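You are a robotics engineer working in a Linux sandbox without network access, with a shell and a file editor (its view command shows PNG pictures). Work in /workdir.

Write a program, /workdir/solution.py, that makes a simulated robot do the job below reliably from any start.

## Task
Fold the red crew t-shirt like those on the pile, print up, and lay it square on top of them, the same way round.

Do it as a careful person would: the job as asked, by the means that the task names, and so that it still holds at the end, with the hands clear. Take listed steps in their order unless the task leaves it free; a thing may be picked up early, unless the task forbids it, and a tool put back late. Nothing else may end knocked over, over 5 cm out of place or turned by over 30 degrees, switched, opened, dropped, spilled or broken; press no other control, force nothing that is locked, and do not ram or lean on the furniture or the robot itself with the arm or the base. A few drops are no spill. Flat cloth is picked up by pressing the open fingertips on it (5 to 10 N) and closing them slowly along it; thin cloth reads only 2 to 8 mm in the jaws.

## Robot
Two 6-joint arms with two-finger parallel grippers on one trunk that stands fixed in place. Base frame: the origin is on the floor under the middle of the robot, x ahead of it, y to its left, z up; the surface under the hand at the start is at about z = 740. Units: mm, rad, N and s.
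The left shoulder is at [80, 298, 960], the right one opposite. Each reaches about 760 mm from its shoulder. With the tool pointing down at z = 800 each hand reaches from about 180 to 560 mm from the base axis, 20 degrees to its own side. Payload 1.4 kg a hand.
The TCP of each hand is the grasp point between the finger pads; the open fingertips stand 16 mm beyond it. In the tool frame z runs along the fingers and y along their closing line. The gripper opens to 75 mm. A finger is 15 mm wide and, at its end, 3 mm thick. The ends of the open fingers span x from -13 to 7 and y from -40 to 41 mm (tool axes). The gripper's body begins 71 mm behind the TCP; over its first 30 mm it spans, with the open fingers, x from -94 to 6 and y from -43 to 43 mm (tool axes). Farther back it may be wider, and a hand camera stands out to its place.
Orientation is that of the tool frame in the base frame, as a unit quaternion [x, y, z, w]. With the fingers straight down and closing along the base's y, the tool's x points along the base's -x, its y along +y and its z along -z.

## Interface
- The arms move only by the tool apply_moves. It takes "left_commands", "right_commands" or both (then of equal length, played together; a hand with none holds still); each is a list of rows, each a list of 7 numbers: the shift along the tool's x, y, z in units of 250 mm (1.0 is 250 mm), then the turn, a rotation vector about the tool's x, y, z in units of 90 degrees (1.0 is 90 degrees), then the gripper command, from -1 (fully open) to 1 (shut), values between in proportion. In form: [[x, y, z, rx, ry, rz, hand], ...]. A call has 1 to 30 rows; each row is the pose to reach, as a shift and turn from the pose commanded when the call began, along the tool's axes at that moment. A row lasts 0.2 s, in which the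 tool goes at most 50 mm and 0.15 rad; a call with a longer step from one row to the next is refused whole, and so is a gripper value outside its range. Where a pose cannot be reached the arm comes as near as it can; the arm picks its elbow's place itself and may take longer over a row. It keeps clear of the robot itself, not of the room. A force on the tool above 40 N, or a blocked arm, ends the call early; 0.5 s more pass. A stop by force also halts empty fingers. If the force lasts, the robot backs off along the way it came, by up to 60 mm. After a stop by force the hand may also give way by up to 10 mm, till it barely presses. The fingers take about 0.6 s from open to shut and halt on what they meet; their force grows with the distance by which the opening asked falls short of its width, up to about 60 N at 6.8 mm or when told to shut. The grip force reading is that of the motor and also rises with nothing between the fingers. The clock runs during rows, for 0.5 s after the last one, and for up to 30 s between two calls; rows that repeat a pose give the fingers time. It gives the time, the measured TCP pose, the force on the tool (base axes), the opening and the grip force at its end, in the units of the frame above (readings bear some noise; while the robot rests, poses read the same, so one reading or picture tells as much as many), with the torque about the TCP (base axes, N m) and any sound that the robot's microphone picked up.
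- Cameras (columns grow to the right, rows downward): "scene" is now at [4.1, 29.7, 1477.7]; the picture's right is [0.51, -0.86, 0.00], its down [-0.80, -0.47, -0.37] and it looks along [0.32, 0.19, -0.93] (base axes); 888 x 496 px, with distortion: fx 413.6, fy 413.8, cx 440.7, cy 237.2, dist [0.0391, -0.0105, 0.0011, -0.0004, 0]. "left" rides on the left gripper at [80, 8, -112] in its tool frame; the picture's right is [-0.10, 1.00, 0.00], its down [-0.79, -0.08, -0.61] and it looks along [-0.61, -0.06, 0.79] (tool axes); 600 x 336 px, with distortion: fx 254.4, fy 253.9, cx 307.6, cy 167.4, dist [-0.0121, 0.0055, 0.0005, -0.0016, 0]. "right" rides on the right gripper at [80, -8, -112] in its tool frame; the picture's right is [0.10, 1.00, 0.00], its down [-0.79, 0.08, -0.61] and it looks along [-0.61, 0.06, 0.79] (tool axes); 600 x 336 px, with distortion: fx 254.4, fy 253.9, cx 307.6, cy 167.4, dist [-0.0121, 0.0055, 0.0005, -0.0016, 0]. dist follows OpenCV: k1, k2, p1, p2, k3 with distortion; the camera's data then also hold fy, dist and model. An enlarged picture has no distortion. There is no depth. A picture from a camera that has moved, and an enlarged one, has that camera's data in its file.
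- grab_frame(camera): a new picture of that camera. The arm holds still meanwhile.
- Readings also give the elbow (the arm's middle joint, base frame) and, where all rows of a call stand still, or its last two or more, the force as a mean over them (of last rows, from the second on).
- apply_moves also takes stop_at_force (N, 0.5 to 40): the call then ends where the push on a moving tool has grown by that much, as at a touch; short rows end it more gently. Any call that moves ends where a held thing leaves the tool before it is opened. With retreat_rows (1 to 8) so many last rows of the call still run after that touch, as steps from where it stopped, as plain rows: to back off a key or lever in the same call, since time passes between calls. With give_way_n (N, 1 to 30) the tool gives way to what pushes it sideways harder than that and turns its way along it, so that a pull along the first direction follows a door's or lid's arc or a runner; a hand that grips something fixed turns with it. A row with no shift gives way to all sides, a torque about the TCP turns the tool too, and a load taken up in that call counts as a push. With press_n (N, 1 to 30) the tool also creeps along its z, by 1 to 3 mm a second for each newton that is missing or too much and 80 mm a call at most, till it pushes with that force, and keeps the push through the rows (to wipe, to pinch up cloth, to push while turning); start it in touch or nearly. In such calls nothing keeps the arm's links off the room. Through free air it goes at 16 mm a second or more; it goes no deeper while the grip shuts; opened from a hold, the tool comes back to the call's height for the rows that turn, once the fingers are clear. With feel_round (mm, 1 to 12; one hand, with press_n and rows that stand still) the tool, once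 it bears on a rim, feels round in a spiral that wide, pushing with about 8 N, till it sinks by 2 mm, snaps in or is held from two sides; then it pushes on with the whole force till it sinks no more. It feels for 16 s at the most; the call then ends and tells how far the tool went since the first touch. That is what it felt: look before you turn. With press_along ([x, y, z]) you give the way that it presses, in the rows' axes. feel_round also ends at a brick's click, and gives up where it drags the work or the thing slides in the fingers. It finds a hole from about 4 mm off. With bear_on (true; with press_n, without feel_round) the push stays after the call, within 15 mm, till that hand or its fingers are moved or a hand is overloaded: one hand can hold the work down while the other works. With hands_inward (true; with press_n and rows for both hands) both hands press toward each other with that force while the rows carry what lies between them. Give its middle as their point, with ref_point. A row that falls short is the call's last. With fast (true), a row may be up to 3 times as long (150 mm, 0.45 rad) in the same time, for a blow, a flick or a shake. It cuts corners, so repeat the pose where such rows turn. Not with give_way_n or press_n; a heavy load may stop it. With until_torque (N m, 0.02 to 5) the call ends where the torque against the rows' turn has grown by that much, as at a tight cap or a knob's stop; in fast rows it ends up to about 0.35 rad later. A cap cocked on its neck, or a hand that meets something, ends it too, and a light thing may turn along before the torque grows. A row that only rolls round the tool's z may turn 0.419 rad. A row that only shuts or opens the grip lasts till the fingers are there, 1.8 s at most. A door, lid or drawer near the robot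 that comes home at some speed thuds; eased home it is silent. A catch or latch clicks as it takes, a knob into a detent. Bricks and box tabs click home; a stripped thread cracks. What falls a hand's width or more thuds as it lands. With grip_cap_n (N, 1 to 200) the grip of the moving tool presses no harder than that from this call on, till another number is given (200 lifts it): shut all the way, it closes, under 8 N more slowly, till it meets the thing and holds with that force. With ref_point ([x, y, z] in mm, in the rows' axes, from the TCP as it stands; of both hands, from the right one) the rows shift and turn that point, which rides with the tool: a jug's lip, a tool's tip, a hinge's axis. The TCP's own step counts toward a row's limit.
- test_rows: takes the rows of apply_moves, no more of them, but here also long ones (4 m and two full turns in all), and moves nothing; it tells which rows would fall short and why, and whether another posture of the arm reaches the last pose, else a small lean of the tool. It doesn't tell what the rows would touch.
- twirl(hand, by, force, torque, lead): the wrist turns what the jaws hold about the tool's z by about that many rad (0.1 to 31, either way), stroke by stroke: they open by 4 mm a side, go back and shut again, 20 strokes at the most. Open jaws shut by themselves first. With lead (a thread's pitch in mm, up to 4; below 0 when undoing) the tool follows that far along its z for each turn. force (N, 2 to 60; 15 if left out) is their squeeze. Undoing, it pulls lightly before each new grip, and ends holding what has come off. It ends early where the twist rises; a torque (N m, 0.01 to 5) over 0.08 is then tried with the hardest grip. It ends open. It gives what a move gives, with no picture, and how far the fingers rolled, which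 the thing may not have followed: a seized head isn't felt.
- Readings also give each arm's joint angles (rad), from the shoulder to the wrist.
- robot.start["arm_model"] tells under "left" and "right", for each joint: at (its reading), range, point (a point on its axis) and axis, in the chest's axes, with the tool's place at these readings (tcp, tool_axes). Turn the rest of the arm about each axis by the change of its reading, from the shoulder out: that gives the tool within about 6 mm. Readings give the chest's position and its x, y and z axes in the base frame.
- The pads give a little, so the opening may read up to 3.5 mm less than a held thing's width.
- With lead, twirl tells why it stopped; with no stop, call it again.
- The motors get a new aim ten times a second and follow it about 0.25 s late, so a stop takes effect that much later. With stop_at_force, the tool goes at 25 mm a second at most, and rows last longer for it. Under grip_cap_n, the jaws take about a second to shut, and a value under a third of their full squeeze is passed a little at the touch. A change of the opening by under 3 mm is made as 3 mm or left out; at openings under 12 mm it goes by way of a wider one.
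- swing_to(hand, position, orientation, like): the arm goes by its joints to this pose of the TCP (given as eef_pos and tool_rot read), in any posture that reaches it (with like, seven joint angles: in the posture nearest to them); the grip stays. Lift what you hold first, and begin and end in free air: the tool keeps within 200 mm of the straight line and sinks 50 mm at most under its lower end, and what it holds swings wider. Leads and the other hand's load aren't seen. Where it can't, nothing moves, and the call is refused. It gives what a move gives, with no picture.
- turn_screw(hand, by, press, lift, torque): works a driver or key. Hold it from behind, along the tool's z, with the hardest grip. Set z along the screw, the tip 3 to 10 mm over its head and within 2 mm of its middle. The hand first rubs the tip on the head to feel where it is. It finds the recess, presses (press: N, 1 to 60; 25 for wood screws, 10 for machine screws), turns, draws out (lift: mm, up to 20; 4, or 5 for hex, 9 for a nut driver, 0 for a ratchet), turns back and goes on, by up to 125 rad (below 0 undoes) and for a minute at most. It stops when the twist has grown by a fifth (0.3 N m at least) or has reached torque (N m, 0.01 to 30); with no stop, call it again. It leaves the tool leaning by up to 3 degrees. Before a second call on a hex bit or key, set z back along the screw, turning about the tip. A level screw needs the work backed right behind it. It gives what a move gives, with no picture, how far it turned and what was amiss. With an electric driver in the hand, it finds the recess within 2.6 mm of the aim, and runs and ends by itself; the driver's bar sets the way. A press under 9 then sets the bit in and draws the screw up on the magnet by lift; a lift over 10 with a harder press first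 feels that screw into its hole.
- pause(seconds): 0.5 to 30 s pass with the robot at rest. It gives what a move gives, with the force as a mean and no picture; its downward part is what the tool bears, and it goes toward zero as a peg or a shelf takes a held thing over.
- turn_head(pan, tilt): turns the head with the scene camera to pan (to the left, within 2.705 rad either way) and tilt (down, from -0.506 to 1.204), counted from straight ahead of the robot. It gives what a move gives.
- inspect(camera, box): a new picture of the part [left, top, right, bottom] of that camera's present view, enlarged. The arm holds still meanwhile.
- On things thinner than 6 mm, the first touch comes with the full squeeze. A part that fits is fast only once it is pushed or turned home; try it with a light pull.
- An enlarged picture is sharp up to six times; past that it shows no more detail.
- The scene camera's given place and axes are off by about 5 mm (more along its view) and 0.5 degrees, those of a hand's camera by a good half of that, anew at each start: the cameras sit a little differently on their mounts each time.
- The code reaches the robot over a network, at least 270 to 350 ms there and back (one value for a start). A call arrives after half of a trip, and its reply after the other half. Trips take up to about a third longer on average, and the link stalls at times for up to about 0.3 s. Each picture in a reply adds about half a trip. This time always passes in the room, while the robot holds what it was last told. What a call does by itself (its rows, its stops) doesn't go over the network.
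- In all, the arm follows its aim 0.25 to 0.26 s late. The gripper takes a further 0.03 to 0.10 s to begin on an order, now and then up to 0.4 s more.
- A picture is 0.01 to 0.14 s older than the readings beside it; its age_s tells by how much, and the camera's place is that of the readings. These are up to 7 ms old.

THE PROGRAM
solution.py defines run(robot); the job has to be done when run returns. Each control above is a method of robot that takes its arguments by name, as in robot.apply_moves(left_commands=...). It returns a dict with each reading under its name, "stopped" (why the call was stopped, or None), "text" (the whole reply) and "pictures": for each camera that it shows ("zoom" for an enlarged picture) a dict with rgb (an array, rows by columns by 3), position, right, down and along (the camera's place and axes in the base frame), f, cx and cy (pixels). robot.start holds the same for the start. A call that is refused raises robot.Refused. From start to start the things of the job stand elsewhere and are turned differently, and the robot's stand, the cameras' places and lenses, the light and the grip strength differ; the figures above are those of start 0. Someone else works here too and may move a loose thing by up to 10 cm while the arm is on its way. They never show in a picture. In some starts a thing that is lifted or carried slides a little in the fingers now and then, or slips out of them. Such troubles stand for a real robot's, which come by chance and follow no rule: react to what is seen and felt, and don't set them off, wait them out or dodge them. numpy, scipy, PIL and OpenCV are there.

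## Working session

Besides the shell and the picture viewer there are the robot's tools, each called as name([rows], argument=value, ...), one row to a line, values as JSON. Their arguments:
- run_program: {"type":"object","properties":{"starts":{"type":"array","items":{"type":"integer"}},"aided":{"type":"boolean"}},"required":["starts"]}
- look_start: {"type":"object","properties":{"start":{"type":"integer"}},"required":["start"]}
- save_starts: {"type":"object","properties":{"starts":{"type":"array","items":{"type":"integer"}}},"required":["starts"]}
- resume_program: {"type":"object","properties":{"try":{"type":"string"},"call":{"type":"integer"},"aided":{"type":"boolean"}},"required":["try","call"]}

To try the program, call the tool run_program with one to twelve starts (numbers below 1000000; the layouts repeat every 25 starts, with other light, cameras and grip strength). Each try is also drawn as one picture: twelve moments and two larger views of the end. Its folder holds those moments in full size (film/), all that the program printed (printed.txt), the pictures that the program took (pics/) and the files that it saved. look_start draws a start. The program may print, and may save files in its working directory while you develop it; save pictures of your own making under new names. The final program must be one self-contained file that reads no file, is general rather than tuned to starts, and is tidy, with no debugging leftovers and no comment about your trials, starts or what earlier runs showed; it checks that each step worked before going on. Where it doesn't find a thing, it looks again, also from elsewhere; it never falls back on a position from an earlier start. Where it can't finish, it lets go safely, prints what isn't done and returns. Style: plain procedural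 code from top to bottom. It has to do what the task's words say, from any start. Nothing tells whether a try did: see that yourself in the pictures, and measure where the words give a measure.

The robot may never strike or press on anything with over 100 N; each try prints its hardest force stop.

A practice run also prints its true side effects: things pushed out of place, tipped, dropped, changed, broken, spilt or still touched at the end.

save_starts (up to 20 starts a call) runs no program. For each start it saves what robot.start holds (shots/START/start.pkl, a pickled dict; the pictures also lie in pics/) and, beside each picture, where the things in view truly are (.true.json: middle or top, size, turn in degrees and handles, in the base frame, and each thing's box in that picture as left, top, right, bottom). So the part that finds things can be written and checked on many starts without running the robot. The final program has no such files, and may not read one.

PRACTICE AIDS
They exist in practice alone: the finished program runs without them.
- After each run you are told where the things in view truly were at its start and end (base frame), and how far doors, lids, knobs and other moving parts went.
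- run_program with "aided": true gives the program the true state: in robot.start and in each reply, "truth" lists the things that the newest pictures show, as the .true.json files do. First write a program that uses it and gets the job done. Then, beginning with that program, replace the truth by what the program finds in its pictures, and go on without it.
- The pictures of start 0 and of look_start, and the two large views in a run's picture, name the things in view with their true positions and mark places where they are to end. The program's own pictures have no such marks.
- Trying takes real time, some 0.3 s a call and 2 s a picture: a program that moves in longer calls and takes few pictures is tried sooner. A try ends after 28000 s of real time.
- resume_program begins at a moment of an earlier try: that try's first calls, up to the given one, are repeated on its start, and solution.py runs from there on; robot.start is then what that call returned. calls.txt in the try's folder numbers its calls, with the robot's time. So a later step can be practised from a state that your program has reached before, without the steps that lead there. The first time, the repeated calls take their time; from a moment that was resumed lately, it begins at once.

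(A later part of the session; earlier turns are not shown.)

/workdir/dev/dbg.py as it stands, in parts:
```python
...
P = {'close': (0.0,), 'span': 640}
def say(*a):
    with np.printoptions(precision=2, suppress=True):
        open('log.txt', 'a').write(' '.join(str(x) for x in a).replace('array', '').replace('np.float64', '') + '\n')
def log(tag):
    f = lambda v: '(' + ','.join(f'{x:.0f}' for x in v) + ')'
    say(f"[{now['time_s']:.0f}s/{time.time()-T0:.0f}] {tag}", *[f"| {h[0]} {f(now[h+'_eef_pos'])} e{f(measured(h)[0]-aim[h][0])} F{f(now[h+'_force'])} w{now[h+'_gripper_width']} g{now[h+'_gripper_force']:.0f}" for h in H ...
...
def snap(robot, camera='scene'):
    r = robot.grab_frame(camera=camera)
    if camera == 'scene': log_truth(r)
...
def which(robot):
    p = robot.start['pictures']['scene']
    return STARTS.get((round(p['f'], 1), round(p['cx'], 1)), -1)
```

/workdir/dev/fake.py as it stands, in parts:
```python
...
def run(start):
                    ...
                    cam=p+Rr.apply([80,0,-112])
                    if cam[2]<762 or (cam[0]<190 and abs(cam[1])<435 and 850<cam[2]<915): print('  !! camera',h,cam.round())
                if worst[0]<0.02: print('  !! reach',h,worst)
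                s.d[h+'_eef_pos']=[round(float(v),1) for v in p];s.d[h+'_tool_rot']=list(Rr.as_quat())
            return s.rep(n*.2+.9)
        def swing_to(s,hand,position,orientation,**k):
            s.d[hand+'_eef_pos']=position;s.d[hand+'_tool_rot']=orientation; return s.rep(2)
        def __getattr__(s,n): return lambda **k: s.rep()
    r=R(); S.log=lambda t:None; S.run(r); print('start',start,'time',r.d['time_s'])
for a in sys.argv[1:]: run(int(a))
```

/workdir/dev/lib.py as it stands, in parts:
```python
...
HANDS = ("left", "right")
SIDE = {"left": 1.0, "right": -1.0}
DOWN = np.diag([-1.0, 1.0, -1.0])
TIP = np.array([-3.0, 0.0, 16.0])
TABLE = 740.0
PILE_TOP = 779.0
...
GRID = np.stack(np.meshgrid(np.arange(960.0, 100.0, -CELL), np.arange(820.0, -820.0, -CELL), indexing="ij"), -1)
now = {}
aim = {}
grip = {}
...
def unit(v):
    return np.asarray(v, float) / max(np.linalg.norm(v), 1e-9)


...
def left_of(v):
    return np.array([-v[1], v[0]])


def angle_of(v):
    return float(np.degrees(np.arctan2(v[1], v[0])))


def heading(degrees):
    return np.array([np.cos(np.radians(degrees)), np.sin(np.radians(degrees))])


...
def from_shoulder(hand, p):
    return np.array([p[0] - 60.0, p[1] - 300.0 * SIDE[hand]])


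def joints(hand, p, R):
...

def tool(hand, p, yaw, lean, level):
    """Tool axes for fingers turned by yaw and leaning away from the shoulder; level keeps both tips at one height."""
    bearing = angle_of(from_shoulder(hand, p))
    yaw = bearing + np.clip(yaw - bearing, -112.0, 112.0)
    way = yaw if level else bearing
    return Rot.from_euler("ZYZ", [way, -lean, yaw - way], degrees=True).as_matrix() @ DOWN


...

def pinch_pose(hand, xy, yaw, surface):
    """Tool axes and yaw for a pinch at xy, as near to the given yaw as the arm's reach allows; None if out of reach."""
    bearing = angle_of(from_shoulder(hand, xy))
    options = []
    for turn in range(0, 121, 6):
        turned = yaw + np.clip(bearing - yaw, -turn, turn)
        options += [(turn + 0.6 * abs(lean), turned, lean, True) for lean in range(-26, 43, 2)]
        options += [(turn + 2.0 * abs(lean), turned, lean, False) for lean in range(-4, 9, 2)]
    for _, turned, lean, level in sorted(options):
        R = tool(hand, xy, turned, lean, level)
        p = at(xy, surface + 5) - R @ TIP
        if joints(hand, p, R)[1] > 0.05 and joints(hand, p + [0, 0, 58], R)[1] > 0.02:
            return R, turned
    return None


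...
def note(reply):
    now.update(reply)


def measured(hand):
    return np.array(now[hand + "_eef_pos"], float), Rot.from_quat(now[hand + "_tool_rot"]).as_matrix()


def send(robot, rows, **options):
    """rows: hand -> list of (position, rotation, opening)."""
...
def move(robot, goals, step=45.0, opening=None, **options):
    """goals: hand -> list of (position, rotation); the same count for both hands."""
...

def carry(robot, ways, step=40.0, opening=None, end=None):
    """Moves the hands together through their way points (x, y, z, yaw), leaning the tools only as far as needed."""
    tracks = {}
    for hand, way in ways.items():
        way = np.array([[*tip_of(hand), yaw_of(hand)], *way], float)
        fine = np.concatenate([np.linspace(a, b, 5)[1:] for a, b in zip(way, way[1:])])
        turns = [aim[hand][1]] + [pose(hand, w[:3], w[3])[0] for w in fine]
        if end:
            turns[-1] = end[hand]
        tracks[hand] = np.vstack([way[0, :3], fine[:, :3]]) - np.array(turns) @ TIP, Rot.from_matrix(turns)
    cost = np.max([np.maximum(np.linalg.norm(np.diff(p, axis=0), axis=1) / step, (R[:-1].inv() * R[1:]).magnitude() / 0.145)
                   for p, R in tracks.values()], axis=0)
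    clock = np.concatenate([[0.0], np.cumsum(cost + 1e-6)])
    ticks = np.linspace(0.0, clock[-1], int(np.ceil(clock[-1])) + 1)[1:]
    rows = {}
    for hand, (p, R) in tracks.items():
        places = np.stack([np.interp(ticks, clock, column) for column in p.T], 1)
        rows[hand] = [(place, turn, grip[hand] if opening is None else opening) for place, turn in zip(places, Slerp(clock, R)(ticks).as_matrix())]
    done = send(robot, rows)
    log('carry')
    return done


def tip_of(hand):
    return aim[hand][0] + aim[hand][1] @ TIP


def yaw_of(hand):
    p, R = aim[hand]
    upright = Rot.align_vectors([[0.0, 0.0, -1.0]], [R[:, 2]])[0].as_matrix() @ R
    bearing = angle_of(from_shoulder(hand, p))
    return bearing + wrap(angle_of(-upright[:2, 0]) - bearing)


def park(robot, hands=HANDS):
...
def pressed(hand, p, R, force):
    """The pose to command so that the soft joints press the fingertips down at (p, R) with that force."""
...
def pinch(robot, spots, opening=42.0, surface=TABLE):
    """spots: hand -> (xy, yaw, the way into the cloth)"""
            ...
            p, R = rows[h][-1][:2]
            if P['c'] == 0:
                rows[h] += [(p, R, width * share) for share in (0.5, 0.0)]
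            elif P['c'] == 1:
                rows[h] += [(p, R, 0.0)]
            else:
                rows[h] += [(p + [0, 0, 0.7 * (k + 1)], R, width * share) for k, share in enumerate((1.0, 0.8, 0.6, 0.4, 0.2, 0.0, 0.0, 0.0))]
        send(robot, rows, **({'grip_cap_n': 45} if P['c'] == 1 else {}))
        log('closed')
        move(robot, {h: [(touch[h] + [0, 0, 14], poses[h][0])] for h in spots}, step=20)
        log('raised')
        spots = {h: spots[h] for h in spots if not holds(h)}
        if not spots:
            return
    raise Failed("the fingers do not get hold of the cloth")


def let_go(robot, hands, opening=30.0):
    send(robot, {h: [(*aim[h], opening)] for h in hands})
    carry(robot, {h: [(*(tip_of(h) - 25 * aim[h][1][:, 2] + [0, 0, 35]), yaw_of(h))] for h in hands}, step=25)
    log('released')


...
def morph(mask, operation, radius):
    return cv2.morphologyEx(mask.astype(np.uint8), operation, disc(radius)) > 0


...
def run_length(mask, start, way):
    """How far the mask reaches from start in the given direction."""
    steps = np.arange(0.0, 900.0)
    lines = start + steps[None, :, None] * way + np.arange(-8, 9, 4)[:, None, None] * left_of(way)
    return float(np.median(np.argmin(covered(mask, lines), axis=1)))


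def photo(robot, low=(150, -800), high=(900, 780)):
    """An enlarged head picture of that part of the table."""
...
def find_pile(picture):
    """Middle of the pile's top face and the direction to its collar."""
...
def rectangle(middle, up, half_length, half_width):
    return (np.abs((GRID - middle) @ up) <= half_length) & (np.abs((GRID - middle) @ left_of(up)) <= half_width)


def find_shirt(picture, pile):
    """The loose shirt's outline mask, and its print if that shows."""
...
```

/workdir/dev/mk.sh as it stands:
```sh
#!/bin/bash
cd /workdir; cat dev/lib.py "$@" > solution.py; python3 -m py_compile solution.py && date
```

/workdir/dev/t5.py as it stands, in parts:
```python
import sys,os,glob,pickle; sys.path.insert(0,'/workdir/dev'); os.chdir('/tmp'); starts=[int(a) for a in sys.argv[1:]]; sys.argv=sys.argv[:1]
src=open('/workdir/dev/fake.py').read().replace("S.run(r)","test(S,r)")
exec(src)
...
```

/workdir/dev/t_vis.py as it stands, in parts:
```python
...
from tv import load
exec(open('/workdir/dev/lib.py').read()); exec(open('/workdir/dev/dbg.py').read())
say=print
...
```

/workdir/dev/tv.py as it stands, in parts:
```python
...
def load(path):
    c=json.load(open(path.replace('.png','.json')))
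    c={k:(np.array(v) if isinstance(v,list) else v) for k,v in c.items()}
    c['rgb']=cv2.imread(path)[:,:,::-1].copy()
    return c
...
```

```bash
cd /workdir; cp dev/lib.py dev/lib5.py; python3 - <<'E'
s=open('/workdir/dev/lib.py').read()
def swap(a,b,new):
    global s
    i=s.index(a); j=s.index(b,i); s=s[:i]+new+s[j:]
swap('def tool(','def pinch_pose(','''def tool(hand, p, yaw, tilt, lean):
    """Tool axes for fingers turned by yaw, tilted about their closing line and leaning away from the shoulder."""
    bearing = angle_of(from_shoulder(hand, p))
    turn = np.clip(yaw - bearing, -112.0, 112.0)
    return (Rot.from_euler("ZYZ", [bearing, -lean, turn], degrees=True) * Rot.from_euler("Y", -tilt, degrees=True)).as_matrix() @ DOWN


def pose(hand, p, yaw, tilt=0.0):
    """The most upright carrying pose that the arm reaches at p, and the room that it leaves."""
    best = None
    for lean in sorted(range(-30, 150, 2), key=abs):
        R = tool(hand, p, yaw, tilt, lean)
        room = joints(hand, p - R @ TIP, R)[1]
        if best is None or room > best[1]:
            best = R, room
        if room > 0.07:
            break
    return best


''')
s=s.replace("(turn + 0.6 * abs(lean), turned, lean, True) for lean in range(-26, 43, 2)","(turn + 0.6 * abs(tilt), turned, tilt, 0) for tilt in range(-26, 43, 2)")
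s=s.replace("(turn + 2.0 * abs(lean), turned, lean, False)","(turn + 2.0 * abs(lean), turned, 0, lean)")
s=s.replace("for _, turned, lean, level in sorted(options):\n        R = tool(hand, xy, turned, lean, level)","for _, turned, tilt, lean in sorted(options):\n        R = tool(hand, xy, turned, tilt, lean)")
s=s.replace("opening=None, end=None):","opening=None, tilt=None):").replace("pose(hand, w[:3], w[3])[0] for w in fine]\n        if end:\n            turns[-1] = end[hand]\n","pose(hand, w[:3], w[3], tilt[hand] if tilt else 0.0)[0] for w in fine]\n")
swap("        rows = {}\n        for h in spots:\n            R = poses","        log('closed')",'''        move(robot, {h: [(touch[h] + [0, 0, dz], poses[h][0]) for dz in (32, 17, 8, 2)]
                     + [pressed(h, touch[h] - [0, 0, force / 2], poses[h][0], force) for force in (2.0, 4.0, 6.0)] for h in spots})
        log('touched')
        more = {h: np.clip(P['force'] + attempt - now[h + "_force"][2], 0.0, 6.0) for h in spots}
        rows = {h: [(*pressed(h, touch[h] - [0, 0, 3 + more[h] / 2], poses[h][0], 6.0 + more[h] * share), g)
                    for share, g in ((0.5, width), (1.0, width), (1.0, 0.0))] for h in spots}
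        send(robot, rows, grip_cap_n=45)
''')
open('/workdir/dev/lib.py','w').write(s)
E
cat > dev/e6.py <<'E'

HALF = 138.0

def turned(v, degrees):
    return heading(degrees)[0] * v + heading(degrees)[1] * left_of(v)

def pile_edge(pile):
    return max((pile[0] + a * 190 * pile[1] + 150 * left_of(pile[1]))[1] for a in (-1, 1))

def hang_and_lay(robot, middle, span, drop, yaw, path):
    ways = {}
    for h in HANDS:
        p, y = tip_of(h), middle + SIDE[h] * span / 2
        ways[h] = [(max(p[0] + 20, 290), p[1], TABLE + 90, yaw_of(h)), (540, y, TABLE + drop - 60, yaw), (620, y, TABLE + drop + 60, yaw)]
        ways[h] += [(x, y, TABLE + z, yaw) for x, z in path]
    carry(robot, {h: w[:4] for h, w in ways.items()})
    snap(robot)
    carry(robot, {h: w[4:] for h, w in ways.items()}, step=P['speed'])
    let_go(robot, HANDS)
    park(robot)

def shake_top(robot, pile, shirt, mark):
    emblem, up = mark
    points = GRID[morph(shirt, cv2.MORPH_OPEN, 10)]
    spots = {}
    out = -left_of(up)
    corner = points[np.argmax(points @ (out - 0.5 * up))]
    inner = corner + 28 * up - 60 * out
    spots['right'] = inner + (run_length(shirt, inner, out) - 16) * out, angle_of(up), -out
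    inner = emblem - 255 * up
    spots['left'] = inner - (run_length(shirt, inner, -out) - 14) * out, angle_of(up), out
    pinch(robot, spots, opening=46)
    hang_and_lay(robot, max(pile_edge(pile) + 290, 60), 425, 440, 0, [(700, 480), (680, 430), (480, 275), (270, 125), (235, 14)])

def half_fold(robot, pile, shirt, mark):
    emblem, up = mark
    spots = {}
    for h in HANDS:
        out = SIDE[h] * left_of(up)
        inner = emblem - P['st'] * up
        reach = run_length(shirt, inner, out)
        say('waist', h, reach, run_length(shirt, emblem + 78 * out, up))
        spots[h] = inner + (reach - 20) * out, angle_of(up) + 90, -out
    pinch(robot, spots, opening=36)
    path = [[(735, 400), (740, 372), (560, 289), (290, 48), (255, 14)], [(735, 400), (740, 380), (715, 345), (520, 280), (275, 45), (255, 14)]][P['path']]
    hang_and_lay(robot, 180, 450, 355, 90, path)

def side_folds(robot, pile, shirt, mark):
    emblem, up = mark
    right = -left_of(up)
    chest = emblem + HALF * right
    say('panel', mark, 'waist', [run_length(shirt, emblem + s * right, -up) for s in (-138, 0, 138)], 'top', [run_length(shirt, emblem + s * right, up) for s in (-215, -138, -78, 0, 78, 138, 215)],
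        'sides', [(run_length(shirt, emblem + s * up, -right), run_length(shirt, emblem + s * up, right)) for s in (-140, -50, 50)])
    low = run_length(shirt, chest, -up)
    high = min(run_length(shirt, chest, up), 170)
    a, b = -(low - 18), high - P['inset']
    pinch(robot, {'left': (chest + a * up, angle_of(up), up), 'right': (chest + b * up, angle_of(up) + 20, -up)}, opening=P['open'])
    along = pile[1]
    middle = pile[0] + 0 * along
    tilt = {'left': 0, 'right': P['tilt']}
    S = P['S']
    path = [(S - 85, 520), (S - 75, 490)]
    path += [[(S + 140, 275), (S + 110, 250)], [(S + 125, 290), (S + 125, 235)]][P['style']]
    path += [(-85, 60), (-143, 20)]
    ways = {}
    for h, s in (('left', a - 5), ('right', b + 5)):
        ways[h] = [(*(chest + s * up - 50 * right + [20, 0]), TABLE + 110, yaw_of(h)), (*(emblem + s * heading(-20) + [20, -20]), TABLE + 330, -20),
                   (*(emblem + s * heading(-30) + [20, -120]), PILE_TOP + 520, -30)]
        ways[h] += [(*(middle + s * along + lateral * left_of(along)), PILE_TOP + z, angle_of(along)) for lateral, z in path]
    carry(robot, {h: w[:4] for h, w in ways.items()}, step=32, tilt=tilt)
    snap(robot)
    carry(robot, {h: w[4:6] for h, w in ways.items()}, step=25, tilt=tilt)
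    snap(robot)
    carry(robot, {h: w[6:] for h, w in ways.items()}, step=22, tilt=tilt)
    snap(robot)
    let_go(robot, HANDS)
    park(robot)

def arc(middle, up, goal, turn):
    """Where and which way one fingertip has to push the pile so that it slides to the goal and turns by so many degrees."""
    push = turned(unit(goal - middle), -turn / 2)
    length = np.linalg.norm(goal - middle) / np.sinc(turn / 360)
    normal, depth, half = max(((up, 186, 143), (-up, 186, 143), (left_of(up), 143, 186), (-left_of(up), 143, 186)), key=lambda side: side[0] @ push)
    offset = -(120.0 ** 2 * np.radians(turn) / length + depth * (left_of(normal) @ push)) / (normal @ push)
    arm = np.clip(offset, 35 - half, half - 35) * left_of(normal) - (depth + 6) * normal
    track = [middle + length * s * np.sinc(s * turn / 360) * turned(push, s * turn / 2) + turned(arm + 14 * push * (s > 0), s * turn) for s in np.linspace(0, 1, 6)]
    strain = max(abs(offset) / (half - 35), np.degrees(np.arccos(min(normal @ push, 1.0))) / 25)
    return [track[0] - 30 * normal, *track, track[-1] - 40 * turned(normal, turn)], strain

def slide(robot, track):
    way = [(*xy, TABLE + 4, 0) for xy in track]
    carry(robot, {'right': [(*way[0][:2], TABLE + 150, 0)]}, step=49, opening=0)
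    carry(robot, {'right': way[:-1]}, step=18)
    carry(robot, {'right': [way[-1], (*way[-1][:2], TABLE + 150, 0)]})
    park(robot, ['right'])

def centre_of(pile):
    return pile[0] + 12 * pile[1]

def bring_near(robot, pile):
    options = []
    for x in range(470, 571, 10):
        for y in range(-270, -219, 10):
            for phi in (-34, -38, -42, -46):
                goal, turn = np.array([x, y], float), phi - angle_of(pile[1])
                track, strain = arc(centre_of(pile), pile[1], goal, turn)
                strain = max(strain, arc(goal, heading(phi), centre_of(pile), -turn)[1])
                options.append((300 * max(strain, 0.7) + 0.4 * abs(x - 495) + abs(y + 260) + 3 * abs(phi + 42), x, y, phi, strain, track))
    best = min(options, key=lambda option: option[0])
    say('bring', centre_of(pile), angle_of(pile[1]), best[:5])
    slide(robot, best[-1])

VARIANTS = {
    0: dict(S=0, style=0, open=60, inset=22, tilt=25, path=0, speed=32, st=177),
    1: dict(S=25, style=0, open=75, inset=22, tilt=25, path=1, speed=32, st=177),
    2: dict(S=50, style=0, open=50, inset=22, tilt=0, path=0, speed=48, st=177),
    3: dict(S=0, style=1, open=75, inset=28, tilt=25, path=1, speed=48, st=177),
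    4: dict(S=25, style=1, open=60, inset=18, tilt=40, path=0, speed=32, st=172),
    5: dict(S=50, style=1, open=50, inset=18, tilt=25, path=1, speed=32, st=172),
    6: dict(S=0, style=0, open=50, inset=28, tilt=0, path=0, speed=48, st=177),
    7: dict(S=25, style=0, open=60, inset=28, tilt=25, path=1, speed=48, st=177),
    8: dict(S=50, style=0, open=75, inset=22, tilt=40, path=0, speed=22, st=177),
    9: dict(S=0, style=1, open=60, inset=22, tilt=0, path=1, speed=22, st=177),
    10: dict(S=25, style=1, open=50, inset=22, tilt=25, path=0, speed=32, st=177),
    13: dict(S=50, style=1, open=60, inset=22, tilt=25, path=1, speed=32, st=177),
}

def run(robot):
    note(robot.start)
    for h in HANDS:
        aim[h], grip[h] = measured(h), 75.0
    P.clear()
    P.update(VARIANTS[which(robot)], force=7.0)
    say(P)
    park(robot)
    robot.turn_head(pan=0.0, tilt=1.0)
    now['head'] = robot.grab_frame(camera='scene')['pictures']['scene']
    try:
        P['gyr'] = 1
        picture = photo(robot)
        del P['gyr']
        home = pile = find_pile(picture)
        shake_top(robot, pile, *find_shirt(picture, pile))
        half_fold(robot, pile, *find_shirt(photo(robot), pile))
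        home = pile = find_pile(photo(robot))
        bring_near(robot, pile)
        P['gyr'] = 1
        picture = photo(robot)
        pile = find_pile(picture)
        P['force'] = 8.5
        side_folds(robot, pile, *find_shirt(picture, pile))
        photo(robot, (220, -520), (800, 30))
        slide(robot, arc(centre_of(pile), pile[1], centre_of(home), angle_of(home[1]) - angle_of(pile[1]))[0])
        photo(robot, home[0] - 260, home[0] + 260)
    except Exception as e:
        import traceback; say(traceback.format_exc()); print(repr(e))
E
dev/mk.sh dev/dbg.py dev/e6.py
cat > dev/t6.py <<'E'
import sys,os,glob,pickle; sys.path.insert(0,'/workdir/dev'); os.chdir('/tmp'); starts=[int(a) for a in sys.argv[1:]]; sys.argv=sys.argv[:1]
src=open('/workdir/dev/fake.py').read().replace("S.run(r)","test(S,r)")
exec(src)
from tv import load
def test(S,r):
    S.say=lambda *a:print(*a) if a[0] not in('test','pick','pile','panel','waist') else 0; S.log_extra=lambda r:None; S.holds=lambda h:True
    pic=load(glob.glob(f'/workdir/runs/00[67]_start{N}/pics/00[45]_zoom.png')[0]); pic.setdefault('f',pic.get('fx'))
    S.photo=lambda *a:pic; X=np.array([1.,0])
    sf=S.side_folds
    S.side_folds=lambda r,pile,*a:sf(r,(np.array([470.+N*8,-250]),S.heading(-40)),S.rectangle(np.array([425,185]),X,165,235),(np.array([427.,185]),X))
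    S.run(r)
for N in starts:
    print('=====',N); run(N)
E
python3 dev/t6.py 0 2 3 4 8 10 2>&1 | cut -c1-200
```

```text
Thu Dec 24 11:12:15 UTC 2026
/workdir/solution.py:491: RuntimeWarning: invalid value encountered in scalar divide
  offset = -(120.0 ** 2 * np.radians(turn) / length + depth * (left_of(normal) @ push)) / (normal @ push)
/workdir/solution.py:491: RuntimeWarning: invalid value encountered in scalar divide
  offset = -(120.0 ** 2 * np.radians(turn) / length + depth * (left_of(normal) @ push)) / (normal @ push)
===== 0
{'S': 0, 'style': 0, 'open': 60, 'inset': 22, 'tilt': 25, 'path': 0, 'speed': 32, 'st': 177, 'force': 7.0}
pinch {'right': (array([409., -78.]), 9, (9, 0)), 'left': (array([319., 369.]), 9, (9, 0))}
pinch {'left': (array([401., 351.]), 99, (99, 0)), 'right': (array([467., -60.]), 99, (99, 0))}
bring [ 541.13303824 -342.45784868] 8.491272173587044 (np.float64(279.0434906162873), 570, -240, -38, np.float64(0.7234783020542909))
pinch {'left': (array([276.,  47.]), 0, (0, 0)), 'right': (array([569.,  47.]), 20, (20, 32))}
  !! camera left [190.  51. 863.]
  !! camera left [188.  53. 857.]
  !! camera left [187.  55. 854.]
  !! camera left [187.  55. 854.]
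  !! reach left (np.float64(0.006120601481615893), array([262.,  61., 739.]), array([-0.77443239,  0.69051432,  1.52764364,  0.56241645,  0.00685195,
       -0.77464193]))
  !! camera left [188.  54. 861.]
  !! camera left [189.  52. 867.]
  !! reach left (np.float64(0.019136315341655746), array([264.,  58., 746.]), array([-0.77494575,  0.67046565,  1.53273056,  0.57499714,  0.00545706,
       -0.77507833]))
  !! camera left [ 187. -149.  891.]
  !! camera left [ 183. -142.  871.]
  !! camera left [ 181. -137.  851.]
  !! camera left [ 181. -149.  746.]
  !! camera left [ 184. -159.  727.]
  !! camera left [ 187. -170.  709.]
  !! camera left [ 191. -184.  694.]
  !! camera left [ 195. -200.  680.]
  !! camera left [ 200. -216.  669.]
  !! camera left [ 206. -234.  660.]
  !! reach left (np.float64(-0.5565072278313399), array([ 255., -252.,  787.]), array([-1.18061943,  1.91015663,  2.49017203, -2.09250723, -0.03509149,
       -0.56469471]))
  !! camera left [ 211. -252.  654.]
  !! reach left (np.float64(-0.040495684209205365), array([ 254., -253.,  785.]), None)
  !! camera left [ 211. -252.  654.]
  !! reach left (np.float64(-0.03999862681481659), array([ 254., -252.,  785.]), None)
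  !! camera left [ 205. -235.  660.]
  !! camera left [ 199. -218.  668.]
  !! camera left [ 193. -201.  679.]
  !! camera left [ 188. -187.  692.]
  !! camera left [ 183. -173.  707.]
  !! camera left [ 179. -162.  724.]
  !! camera left [ 176. -153.  742.]
  !! camera left [ 174. -146.  762.]
  !! camera left [ 174. -148.  864.]
  !! camera left [ 177. -156.  883.]
  !! camera left [ 178. -158.  888.]
  !! camera left [ 175. -149.  870.]
  !! camera left [ 173. -143.  851.]
  !! camera left [ 174. -147.  751.]
  !! camera left [ 177. -156.  733.]
  !! camera left [ 181. -166.  716.]
  !! camera left [ 185. -178.  701.]
  !! camera left [ 190. -192.  688.]
  !! camera left [ 195. -207.  677.]
  !! camera left [ 201. -224.  669.]
  !! camera left [ 207. -241.  663.]
  !! camera left [ 207. -241.  663.]
  !! reach left (np.float64(-0.6002211978041792), array([ 252., -246.,  795.]), array([-1.1813895 ,  1.81680618,  2.31551585, -2.1362212 , -0.03605614,
       -0.56351394]))
  !! camera left [ 201. -224.  669.]
  !! camera left [ 195. -207.  678.]
  !! camera left [ 190. -191.  689.]
  !! camera left [ 184. -176.  703.]
  !! camera left [ 180. -164.  718.]
  !! camera left [ 176. -153.  736.]
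  !! camera left [ 173. -144.  754.]
  !! camera left [ 170. -137.  857.]
  !! camera left [ 173. -143.  877.]
  !! camera left [ 176. -152.  895.]
  !! camera left [ 176. -154.  900.]
  !! camera left [ 173. -145.  882.]
  !! camera left [ 171. -138.  864.]
  !! camera left [ 174. -147.  745.]
  !! camera left [ 177. -156.  728.]
  !! camera left [ 182. -168.  712.]
  !! camera left [ 186. -182.  699.]
  !! camera left [ 192. -197.  687.]
  !! camera left [ 197. -213.  678.]
  !! camera left [ 203. -230.  672.]
  !! camera left [ 210. -247.  668.]
  !! reach left (np.float64(-0.6452888482832386), array([ 250., -239.,  801.]), array([-1.18177041,  1.90184258,  2.46368715, -2.18128885, -0.0321309 ,
       -0.56693752]))
  !! camera left [ 204. -230.  673.]
  !! camera left [ 198. -213.  681.]
  !! camera left [ 193. -196.  691.]
  !! camera left [ 188. -181.  704.]
  !! camera left [ 183. -167.  719.]
  !! camera left [ 179. -155.  736.]
  !! camera left [ 176. -145.  754.]
  !! camera left [ 173. -130.  860.]
  !! camera left [ 175. -134.  881.]
  !! camera left [ 177. -141.  902.]
  !! reach left (np.float64(-0.6484604602188733), array([ 250., -239.,  803.]), array([-1.18101082,  1.89494633,  2.45390872, -2.18446046, -0.03251123,
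       -0.56719927]))
Traceback (most recent call last):
  File "/workdir/solution.py", line 560, in run
    slide(robot, arc(centre_of(pile), pile[1], centre_of(home), angle_of(home[1]) - angle_of(pile[1]))[0])
    ~~~~~^^^^^^^^^^^^^^^^^^^^^^^^^^^^^^^^^^^^^^^^^^^^^^^^^^^^^^^^^^^^^^^^^^^^^^^^^^^^^^^^^^^^^^^^^^^^^^^^^
  File "/workdir/solution.py", line 499, in slide
    carry(robot, {'right': [(*way[0][:2], TABLE + 150, 0)]}, step=49, opening=0)
    ~~~~~^^^^^^^^^^^^^^^^^^^^^^^^^^^^^^^^^^^^^^^^^^^^^^^^^^^^^^^^^^^^^^^^^^^^^^^
  File "/workdir/solution.py", line 165, in carry
    turns = [aim[hand][1]] + [pose(hand, w[:3], w[3], tilt[hand] if tilt else 0.0)[0] for w in fine]
                              ~~~~^^^^^^^^^^^^^^^^^^^^^^^^^^^^^^^^^^^^^^^^^^^^^^^^
  File "/workdir/solution.py", line 85, in pose
    R = tool(hand, p, yaw, tilt, lean)
  File "/workdir/solution.py", line 78, in tool
    return (Rot.from_euler("ZYZ", [bearing, -lean, turn], degrees=True) * Rot.from_euler("Y", -tilt, degrees=True)).as_matrix() @ DOWN
            ~~~~~~~~~~~~~~~~~~~~~~~~~~~~~~~~~~~~~~~~~~~~~~~~~~~~~~~~~~~~^~~~~~~~~~~~~~~~~~~~~~~~~~~~~~~~~~~~~~~~~~
  File "scipy/spatial/transform/_rotation.pyx", line 2692, in scipy.spatial.transform._rotation.Rotation.__mul__
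  File "scipy/spatial/transform/_rotation.pyx", line 870, in scipy.spatial.transform._rotation.Rotation.__init__
ValueError: Found zero norm quaternions in `quat`.

ValueError('Found zero norm quaternions in `quat`.')
start 0 time 129.50000000000003
===== 2
{'S': 50, 'style': 0, 'open': 50, 'inset': 22, 'tilt': 0, 'path': 0, 'speed': 48, 'st': 177, 'force': 7.0}
pinch {'right': (array([302., -91.]), -1, (-1, 0)), 'left': (array([286., 366.]), -1, (-1, 0))}
  !! reach right (np.float64(0.017662440783471994), array([240., -68., 803.]), array([ 0.81861445,  0.73940398,  1.82667936,  1.12399117, -0.03080566,
        0.82444709]))
pinch {'left': (array([364., 336.]), 89, (89, 0)), 'right': (array([359., -81.]), 89, (89, 0))}
bring [ 431.77162331 -342.87342433] 13.386722983172433 (np.float64(271.6908986155046), 470, -220, -42, np.float64(0.7389696620516818))
pinch {'left': (array([276.,  47.]), 0, (0, 0)), 'right': (array([569.,  47.]), 20, (20, 32))}
  !! camera left [190.  51. 863.]
  !! camera left [188.  53. 857.]
  !! camera left [187.  55. 854.]
  !! camera left [187.  55. 854.]
  !! reach left (np.float64(0.006120601481615893), array([262.,  61., 739.]), array([-0.77443239,  0.69051432,  1.52764364,  0.56241645,  0.00685195,
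       -0.77464193]))
  !! camera left [188.  54. 861.]
  !! camera left [189.  52. 867.]
  !! reach left (np.float64(0.019136315341655746), array([264.,  58., 746.]), array([-0.77494575,  0.67046565,  1.53273056,  0.57499714,  0.00545706,
       -0.77507833]))
Traceback (most recent call last):
  File "/workdir/solution.py", line 560, in run
    slide(robot, arc(centre_of(pile), pile[1], centre_of(home), angle_of(home[1]) - angle_of(pile[1]))[0])
    ~~~~~^^^^^^^^^^^^^^^^^^^^^^^^^^^^^^^^^^^^^^^^^^^^^^^^^^^^^^^^^^^^^^^^^^^^^^^^^^^^^^^^^^^^^^^^^^^^^^^^^
  File "/workdir/solution.py", line 499, in slide
    carry(robot, {'right': [(*way[0][:2], TABLE + 150, 0)]}, step=49, opening=0)
    ~~~~~^^^^^^^^^^^^^^^^^^^^^^^^^^^^^^^^^^^^^^^^^^^^^^^^^^^^^^^^^^^^^^^^^^^^^^^
  File "/workdir/solution.py", line 165, in carry
    turns = [aim[hand][1]] + [pose(hand, w[:3], w[3], tilt[hand] if tilt else 0.0)[0] for w in fine]
                              ~~~~^^^^^^^^^^^^^^^^^^^^^^^^^^^^^^^^^^^^^^^^^^^^^^^^
  File "/workdir/solution.py", line 85, in pose
    R = tool(hand, p, yaw, tilt, lean)
  File "/workdir/solution.py", line 78, in tool
    return (Rot.from_euler("ZYZ", [bearing, -lean, turn], degrees=True) * Rot.from_euler("Y", -tilt, degrees=True)).as_matrix() @ DOWN
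            ~~~~~~~~~~~~~~~~~~~~~~~~~~~~~~~~~~~~~~~~~~~~~~~~~~~~~~~~~~~~^~~~~~~~~~~~~~~~~~~~~~~~~~~~~~~~~~~~~~~~~~
  File "scipy/spatial/transform/_rotation.pyx", line 2692, in scipy.spatial.transform._rotation.Rotation.__mul__
  File "scipy/spatial/transform/_rotation.pyx", line 870, in scipy.spatial.transform._rotation.Rotation.__init__
ValueError: Found zero norm quaternions in `quat`.
/workdir/solution.py:491: RuntimeWarning: invalid value encountered in scalar divide
  offset = -(120.0 ** 2 * np.radians(turn) / length + depth * (left_of(normal) @ push)) / (normal @ push)
/workdir/solution.py:491: RuntimeWarning: invalid value encountered in scalar divide
  offset = -(120.0 ** 2 * np.radians(turn) / length + depth * (left_of(normal) @ push)) / (normal @ push)
/workdir/solution.py:491: RuntimeWarning: invalid value encountered in scalar divide
  offset = -(120.0 ** 2 * np.radians(turn) / length + depth * (left_of(normal) @ push)) / (normal @ push)

ValueError('Found zero norm quaternions in `quat`.')
start 2 time 108.6
===== 3
{'S': 0, 'style': 1, 'open': 75, 'inset': 28, 'tilt': 25, 'path': 1, 'speed': 48, 'st': 177, 'force': 7.0}
pinch {'right': (array([ 351., -223.]), 6, (6, 0)), 'left': (array([283., 220.]), 6, (6, 0))}
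pinch {'left': (array([363., 200.]), 96, (96, 0)), 'right': (array([ 404., -207.]), 96, (96, 0))}
bring [ 386.72091395 -482.32719153] 17.38000362434569 (212.0, 490, -260, -42, np.float64(0.6066790226905936))
pinch {'left': (array([276.,  47.]), 0, (0, 0)), 'right': (array([563.,  47.]), 20, (20, 30))}
  !! camera left [190.  51. 863.]
  !! camera left [188.  53. 857.]
  !! camera left [187.  55. 854.]
  !! camera left [187.  55. 854.]
  !! reach left (np.float64(0.006120601481615893), array([262.,  61., 739.]), array([-0.77443239,  0.69051432,  1.52764364,  0.56241645,  0.00685195,
       -0.77464193]))
  !! camera left [188.  54. 861.]
  !! camera left [189.  52. 867.]
  !! reach left (np.float64(0.019136315341655746), array([264.,  58., 746.]), array([-0.77494575,  0.67046565,  1.53273056,  0.57499714,  0.00545706,
       -0.77507833]))
Traceback (most recent call last):
  File "/workdir/solution.py", line 560, in run
    slide(robot, arc(centre_of(pile), pile[1], centre_of(home), angle_of(home[1]) - angle_of(pile[1]))[0])
    ~~~~~^^^^^^^^^^^^^^^^^^^^^^^^^^^^^^^^^^^^^^^^^^^^^^^^^^^^^^^^^^^^^^^^^^^^^^^^^^^^^^^^^^^^^^^^^^^^^^^^^
  File "/workdir/solution.py", line 499, in slide
    carry(robot, {'right': [(*way[0][:2], TABLE + 150, 0)]}, step=49, opening=0)
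    ~~~~~^^^^^^^^^^^^^^^^^^^^^^^^^^^^^^^^^^^^^^^^^^^^^^^^^^^^^^^^^^^^^^^^^^^^^^^
  File "/workdir/solution.py", line 165, in carry
    turns = [aim[hand][1]] + [pose(hand, w[:3], w[3], tilt[hand] if tilt else 0.0)[0] for w in fine]
                              ~~~~^^^^^^^^^^^^^^^^^^^^^^^^^^^^^^^^^^^^^^^^^^^^^^^^
  File "/workdir/solution.py", line 85, in pose
    R = tool(hand, p, yaw, tilt, lean)
  File "/workdir/solution.py", line 78, in tool
    return (Rot.from_euler("ZYZ", [bearing, -lean, turn], degrees=True) * Rot.from_euler("Y", -tilt, degrees=True)).as_matrix() @ DOWN
            ~~~~~~~~~~~~~~~~~~~~~~~~~~~~~~~~~~~~~~~~~~~~~~~~~~~~~~~~~~~~^~~~~~~~~~~~~~~~~~~~~~~~~~~~~~~~~~~~~~~~~~
  File "scipy/spatial/transform/_rotation.pyx", line 2692, in scipy.spatial.transform._rotation.Rotation.__mul__
  File "scipy/spatial/transform/_rotation.pyx", line 870, in scipy.spatial.transform._rotation.Rotation.__init__
ValueError: Found zero norm quaternions in `quat`.

ValueError('Found zero norm quaternions in `quat`.')
start 3 time 109.9
===== 4
{'S': 25, 'style': 1, 'open': 60, 'inset': 18, 'tilt': 40, 'path': 0, 'speed': 32, 'st': 172, 'force': 7.0}
pinch {'right': (array([308., -86.]), 1, (1, 0)), 'left': (array([282., 366.]), 1, (1, 0))}
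pinch {'left': (array([365., 336.]), 91, (91, 0)), 'right': (array([371., -75.]), 91, (91, 0))}
bring [ 444.61090025 -353.79757338] 0.03989430498626848 (216.0, 480, -260, -42, np.float64(0.6875294624263806))
pinch {'left': (array([276.,  47.]), 0, (0, 0)), 'right': (array([573.,  47.]), 20, (20, 32))}
  !! camera left [190.  51. 863.]
  !! camera left [188.  53. 857.]
  !! camera left [187.  55. 854.]
  !! camera left [187.  55. 854.]
  !! reach left (np.float64(0.006120601481615893), array([262.,  61., 739.]), array([-0.77443239,  0.69051432,  1.52764364,  0.56241645,  0.00685195,
       -0.77464193]))
  !! camera left [188.  54. 861.]
  !! camera left [189.  52. 867.]
  !! reach left (np.float64(0.019136315341655746), array([264.,  58., 746.]), array([-0.77494575,  0.67046565,  1.53273056,  0.57499714,  0.00545706,
       -0.77507833]))
Traceback (most recent call last):
  File "/workdir/solution.py", line 560, in run
    slide(robot, arc(centre_of(pile), pile[1], centre_of(home), angle_of(home[1]) - angle_of(pile[1]))[0])
    ~~~~~^^^^^^^^^^^^^^^^^^^^^^^^^^^^^^^^^^^^^^^^^^^^^^^^^^^^^^^^^^^^^^^^^^^^^^^^^^^^^^^^^^^^^^^^^^^^^^^^^
  File "/workdir/solution.py", line 499, in slide
    carry(robot, {'right': [(*way[0][:2], TABLE + 150, 0)]}, step=49, opening=0)
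    ~~~~~^^^^^^^^^^^^^^^^^^^^^^^^^^^^^^^^^^^^^^^^^^^^^^^^^^^^^^^^^^^^^^^^^^^^^^^
  File "/workdir/solution.py", line 165, in carry
    turns = [aim[hand][1]] + [pose(hand, w[:3], w[3], tilt[hand] if tilt else 0.0)[0] for w in fine]
                              ~~~~^^^^^^^^^^^^^^^^^^^^^^^^^^^^^^^^^^^^^^^^^^^^^^^^
  File "/workdir/solution.py", line 85, in pose
    R = tool(hand, p, yaw, tilt, lean)
  File "/workdir/solution.py", line 78, in tool
    return (Rot.from_euler("ZYZ", [bearing, -lean, turn], degrees=True) * Rot.from_euler("Y", -tilt, degrees=True)).as_matrix() @ DOWN
            ~~~~~~~~~~~~~~~~~~~~~~~~~~~~~~~~~~~~~~~~~~~~~~~~~~~~~~~~~~~~^~~~~~~~~~~~~~~~~~~~~~~~~~~~~~~~~~~~~~~~~~
  File "scipy/spatial/transform/_rotation.pyx", line 2692, in scipy.spatial.transform._rotation.Rotation.__mul__
  File "scipy/spatial/transform/_rotation.pyx", line 870, in scipy.spatial.transform._rotation.Rotation.__init__
ValueError: Found zero norm quaternions in `quat`.

ValueError('Found zero norm quaternions in `quat`.')
start 4 time 110.6
===== 8
{'S': 50, 'style': 0, 'open': 75, 'inset': 22, 'tilt': 40, 'path': 0, 'speed': 22, 'st': 177, 'force': 7.0}
pinch {'right': (array([ 327., -279.]), 5, (5, 0)), 'left': (array([265., 173.]), 5, (5, 4))}
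  !! camera left [189. 168. 873.]
  !! camera left [189. 168. 871.]
  !! camera left [187. 169. 867.]
  !! camera left [186. 171. 866.]
  !! camera left [186. 171. 866.]
  !! reach left (np.float64(-0.0018236431794088049), array([254., 180., 746.]), array([-0.43717988,  0.50534489,  1.19100216,  0.44666677, -0.02549468,
       -0.52980751]))
  !! camera left [189. 168. 879.]
pinch {'left': (array([345., 149.]), 95, (95, 0)), 'right': (array([ 384., -264.]), 95, (95, 0))}
bring [ 482.98750557 -518.19297255] -6.18882906106791 (220.0, 520, -260, -42, np.float64(0.6374609834897086))
pinch {'left': (array([276.,  47.]), 0, (0, 0)), 'right': (array([569.,  47.]), 20, (20, 32))}
  !! camera left [190.  51. 863.]
  !! camera left [188.  53. 857.]
  !! camera left [187.  55. 854.]
  !! camera left [187.  55. 854.]
  !! reach left (np.float64(0.006120601481615893), array([262.,  61., 739.]), array([-0.77443239,  0.69051432,  1.52764364,  0.56241645,  0.00685195,
       -0.77464193]))
  !! camera left [188.  54. 861.]
  !! camera left [189.  52. 867.]
  !! reach left (np.float64(0.019136315341655746), array([264.,  58., 746.]), array([-0.77494575,  0.67046565,  1.53273056,  0.57499714,  0.00545706,
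       -0.77507833]))
Traceback (most recent call last):
  File "/workdir/solution.py", line 560, in run
    slide(robot, arc(centre_of(pile), pile[1], centre_of(home), angle_of(home[1]) - angle_of(pile[1]))[0])
    ~~~~~^^^^^^^^^^^^^^^^^^^^^^^^^^^^^^^^^^^^^^^^^^^^^^^^^^^^^^^^^^^^^^^^^^^^^^^^^^^^^^^^^^^^^^^^^^^^^^^^^
  File "/workdir/solution.py", line 499, in slide
    carry(robot, {'right': [(*way[0][:2], TABLE + 150, 0)]}, step=49, opening=0)
    ~~~~~^^^^^^^^^^^^^^^^^^^^^^^^^^^^^^^^^^^^^^^^^^^^^^^^^^^^^^^^^^^^^^^^^^^^^^^
  File "/workdir/solution.py", line 165, in carry
    turns = [aim[hand][1]] + [pose(hand, w[:3], w[3], tilt[hand] if tilt else 0.0)[0] for w in fine]
                              ~~~~^^^^^^^^^^^^^^^^^^^^^^^^^^^^^^^^^^^^^^^^^^^^^^^^
  File "/workdir/solution.py", line 85, in pose
    R = tool(hand, p, yaw, tilt, lean)
  File "/workdir/solution.py", line 78, in tool
    return (Rot.from_euler("ZYZ", [bearing, -lean, turn], degrees=True) * Rot.from_euler("Y", -tilt, degrees=True)).as_matrix() @ DOWN
            ~~~~~~~~~~~~~~~~~~~~~~~~~~~~~~~~~~~~~~~~~~~~~~~~~~~~~~~~~~~~^~~~~~~~~~~~~~~~~~~~~~~~~~~~~~~~~~~~~~~~~~
  File "scipy/spatial/transform/_rotation.pyx", line 2692, in scipy.spatial.transform._rotation.Rotation.__mul__
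  File "scipy/spatial/transform/_rotation.pyx", line 870, in scipy.spatial.transform._rotation.Rotation.__init__
ValueError: Found zero norm quaternions in `quat`.

ValueError('Found zero norm quaternions in `quat`.')
start 8 time 115.7
===== 10
{'S': 25, 'style': 1, 'open': 50, 'inset': 22, 'tilt': 25, 'path': 0, 'speed': 32, 'st': 177, 'force': 7.0}
pinch {'right': (array([356., -82.]), -1, (-1, 0)), 'left': (array([343., 369.]), -1, (-1, 0))}/workdir/solution.py:491: RuntimeWarning: invalid value encountered in scalar divide
  offset = -(120.0 ** 2 * np.radians(turn) / length + depth * (left_of(normal) @ push)) / (normal @ push)

  !! reach right (np.float64(0.01521585509394157), array([240., -61., 804.]), array([ 0.83271957,  0.75510833,  1.86031438,  1.14334048, -0.03095199,
        0.83860267]))
pinch {'left': (array([421., 340.]), 89, (89, 0)), 'right': (array([412., -73.]), 89, (89, 0))}
bring [ 437.61389936 -318.03706524] 6.395409893585088 (np.float64(279.5337780238443), 470, -220, -42, np.float64(0.7651125934128145))
pinch {'left': (array([276.,  47.]), 0, (0, 0)), 'right': (array([569.,  47.]), 20, (20, 32))}
  !! camera left [190.  51. 863.]
  !! camera left [188.  53. 857.]
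  !! camera left [187.  55. 854.]
  !! camera left [187.  55. 854.]
  !! reach left (np.float64(0.006120601481615893), array([262.,  61., 739.]), array([-0.77443239,  0.69051432,  1.52764364,  0.56241645,  0.00685195,
       -0.77464193]))
  !! camera left [188.  54. 861.]
  !! camera left [189.  52. 867.]
  !! reach left (np.float64(0.019136315341655746), array([264.,  58., 746.]), array([-0.77494575,  0.67046565,  1.53273056,  0.57499714,  0.00545706,
       -0.77507833]))
Traceback (most recent call last):
  File "/workdir/solution.py", line 560, in run
    slide(robot, arc(centre_of(pile), pile[1], centre_of(home), angle_of(home[1]) - angle_of(pile[1]))[0])
    ~~~~~^^^^^^^^^^^^^^^^^^^^^^^^^^^^^^^^^^^^^^^^^^^^^^^^^^^^^^^^^^^^^^^^^^^^^^^^^^^^^^^^^^^^^^^^^^^^^^^^^
  File "/workdir/solution.py", line 499, in slide
    carry(robot, {'right': [(*way[0][:2], TABLE + 150, 0)]}, step=49, opening=0)
    ~~~~~^^^^^^^^^^^^^^^^^^^^^^^^^^^^^^^^^^^^^^^^^^^^^^^^^^^^^^^^^^^^^^^^^^^^^^^
  File "/workdir/solution.py", line 165, in carry
    turns = [aim[hand][1]] + [pose(hand, w[:3], w[3], tilt[hand] if tilt else 0.0)[0] for w in fine]
                              ~~~~^^^^^^^^^^^^^^^^^^^^^^^^^^^^^^^^^^^^^^^^^^^^^^^^
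  File "/workdir/solution.py", line 85, in pose
    R = tool(hand, p, yaw, tilt, lean)
  File "/workdir/solution.py", line 78, in tool
    return (Rot.from_euler("ZYZ", [bearing, -lean, turn], degrees=True) * Rot.from_euler("Y", -tilt, degrees=True)).as_matrix() @ DOWN
            ~~~~~~~~~~~~~~~~~~~~~~~~~~~~~~~~~~~~~~~~~~~~~~~~~~~~~~~~~~~~^~~~~~~~~~~~~~~~~~~~~~~~~~~~~~~~~~~~~~~~~~
  File "scipy/spatial/transform/_rotation.pyx", line 2692, in scipy.spatial.transform._rotation.Rotation.__mul__
  File "scipy/spatial/transform/_rotation.pyx", line 870, in scipy.spatial.transform._rotation.Rotation.__init__
ValueError: Found zero norm quaternions in `quat`.

ValueError('Found zero norm quaternions in `quat`.')
start 10 time 110.4
```

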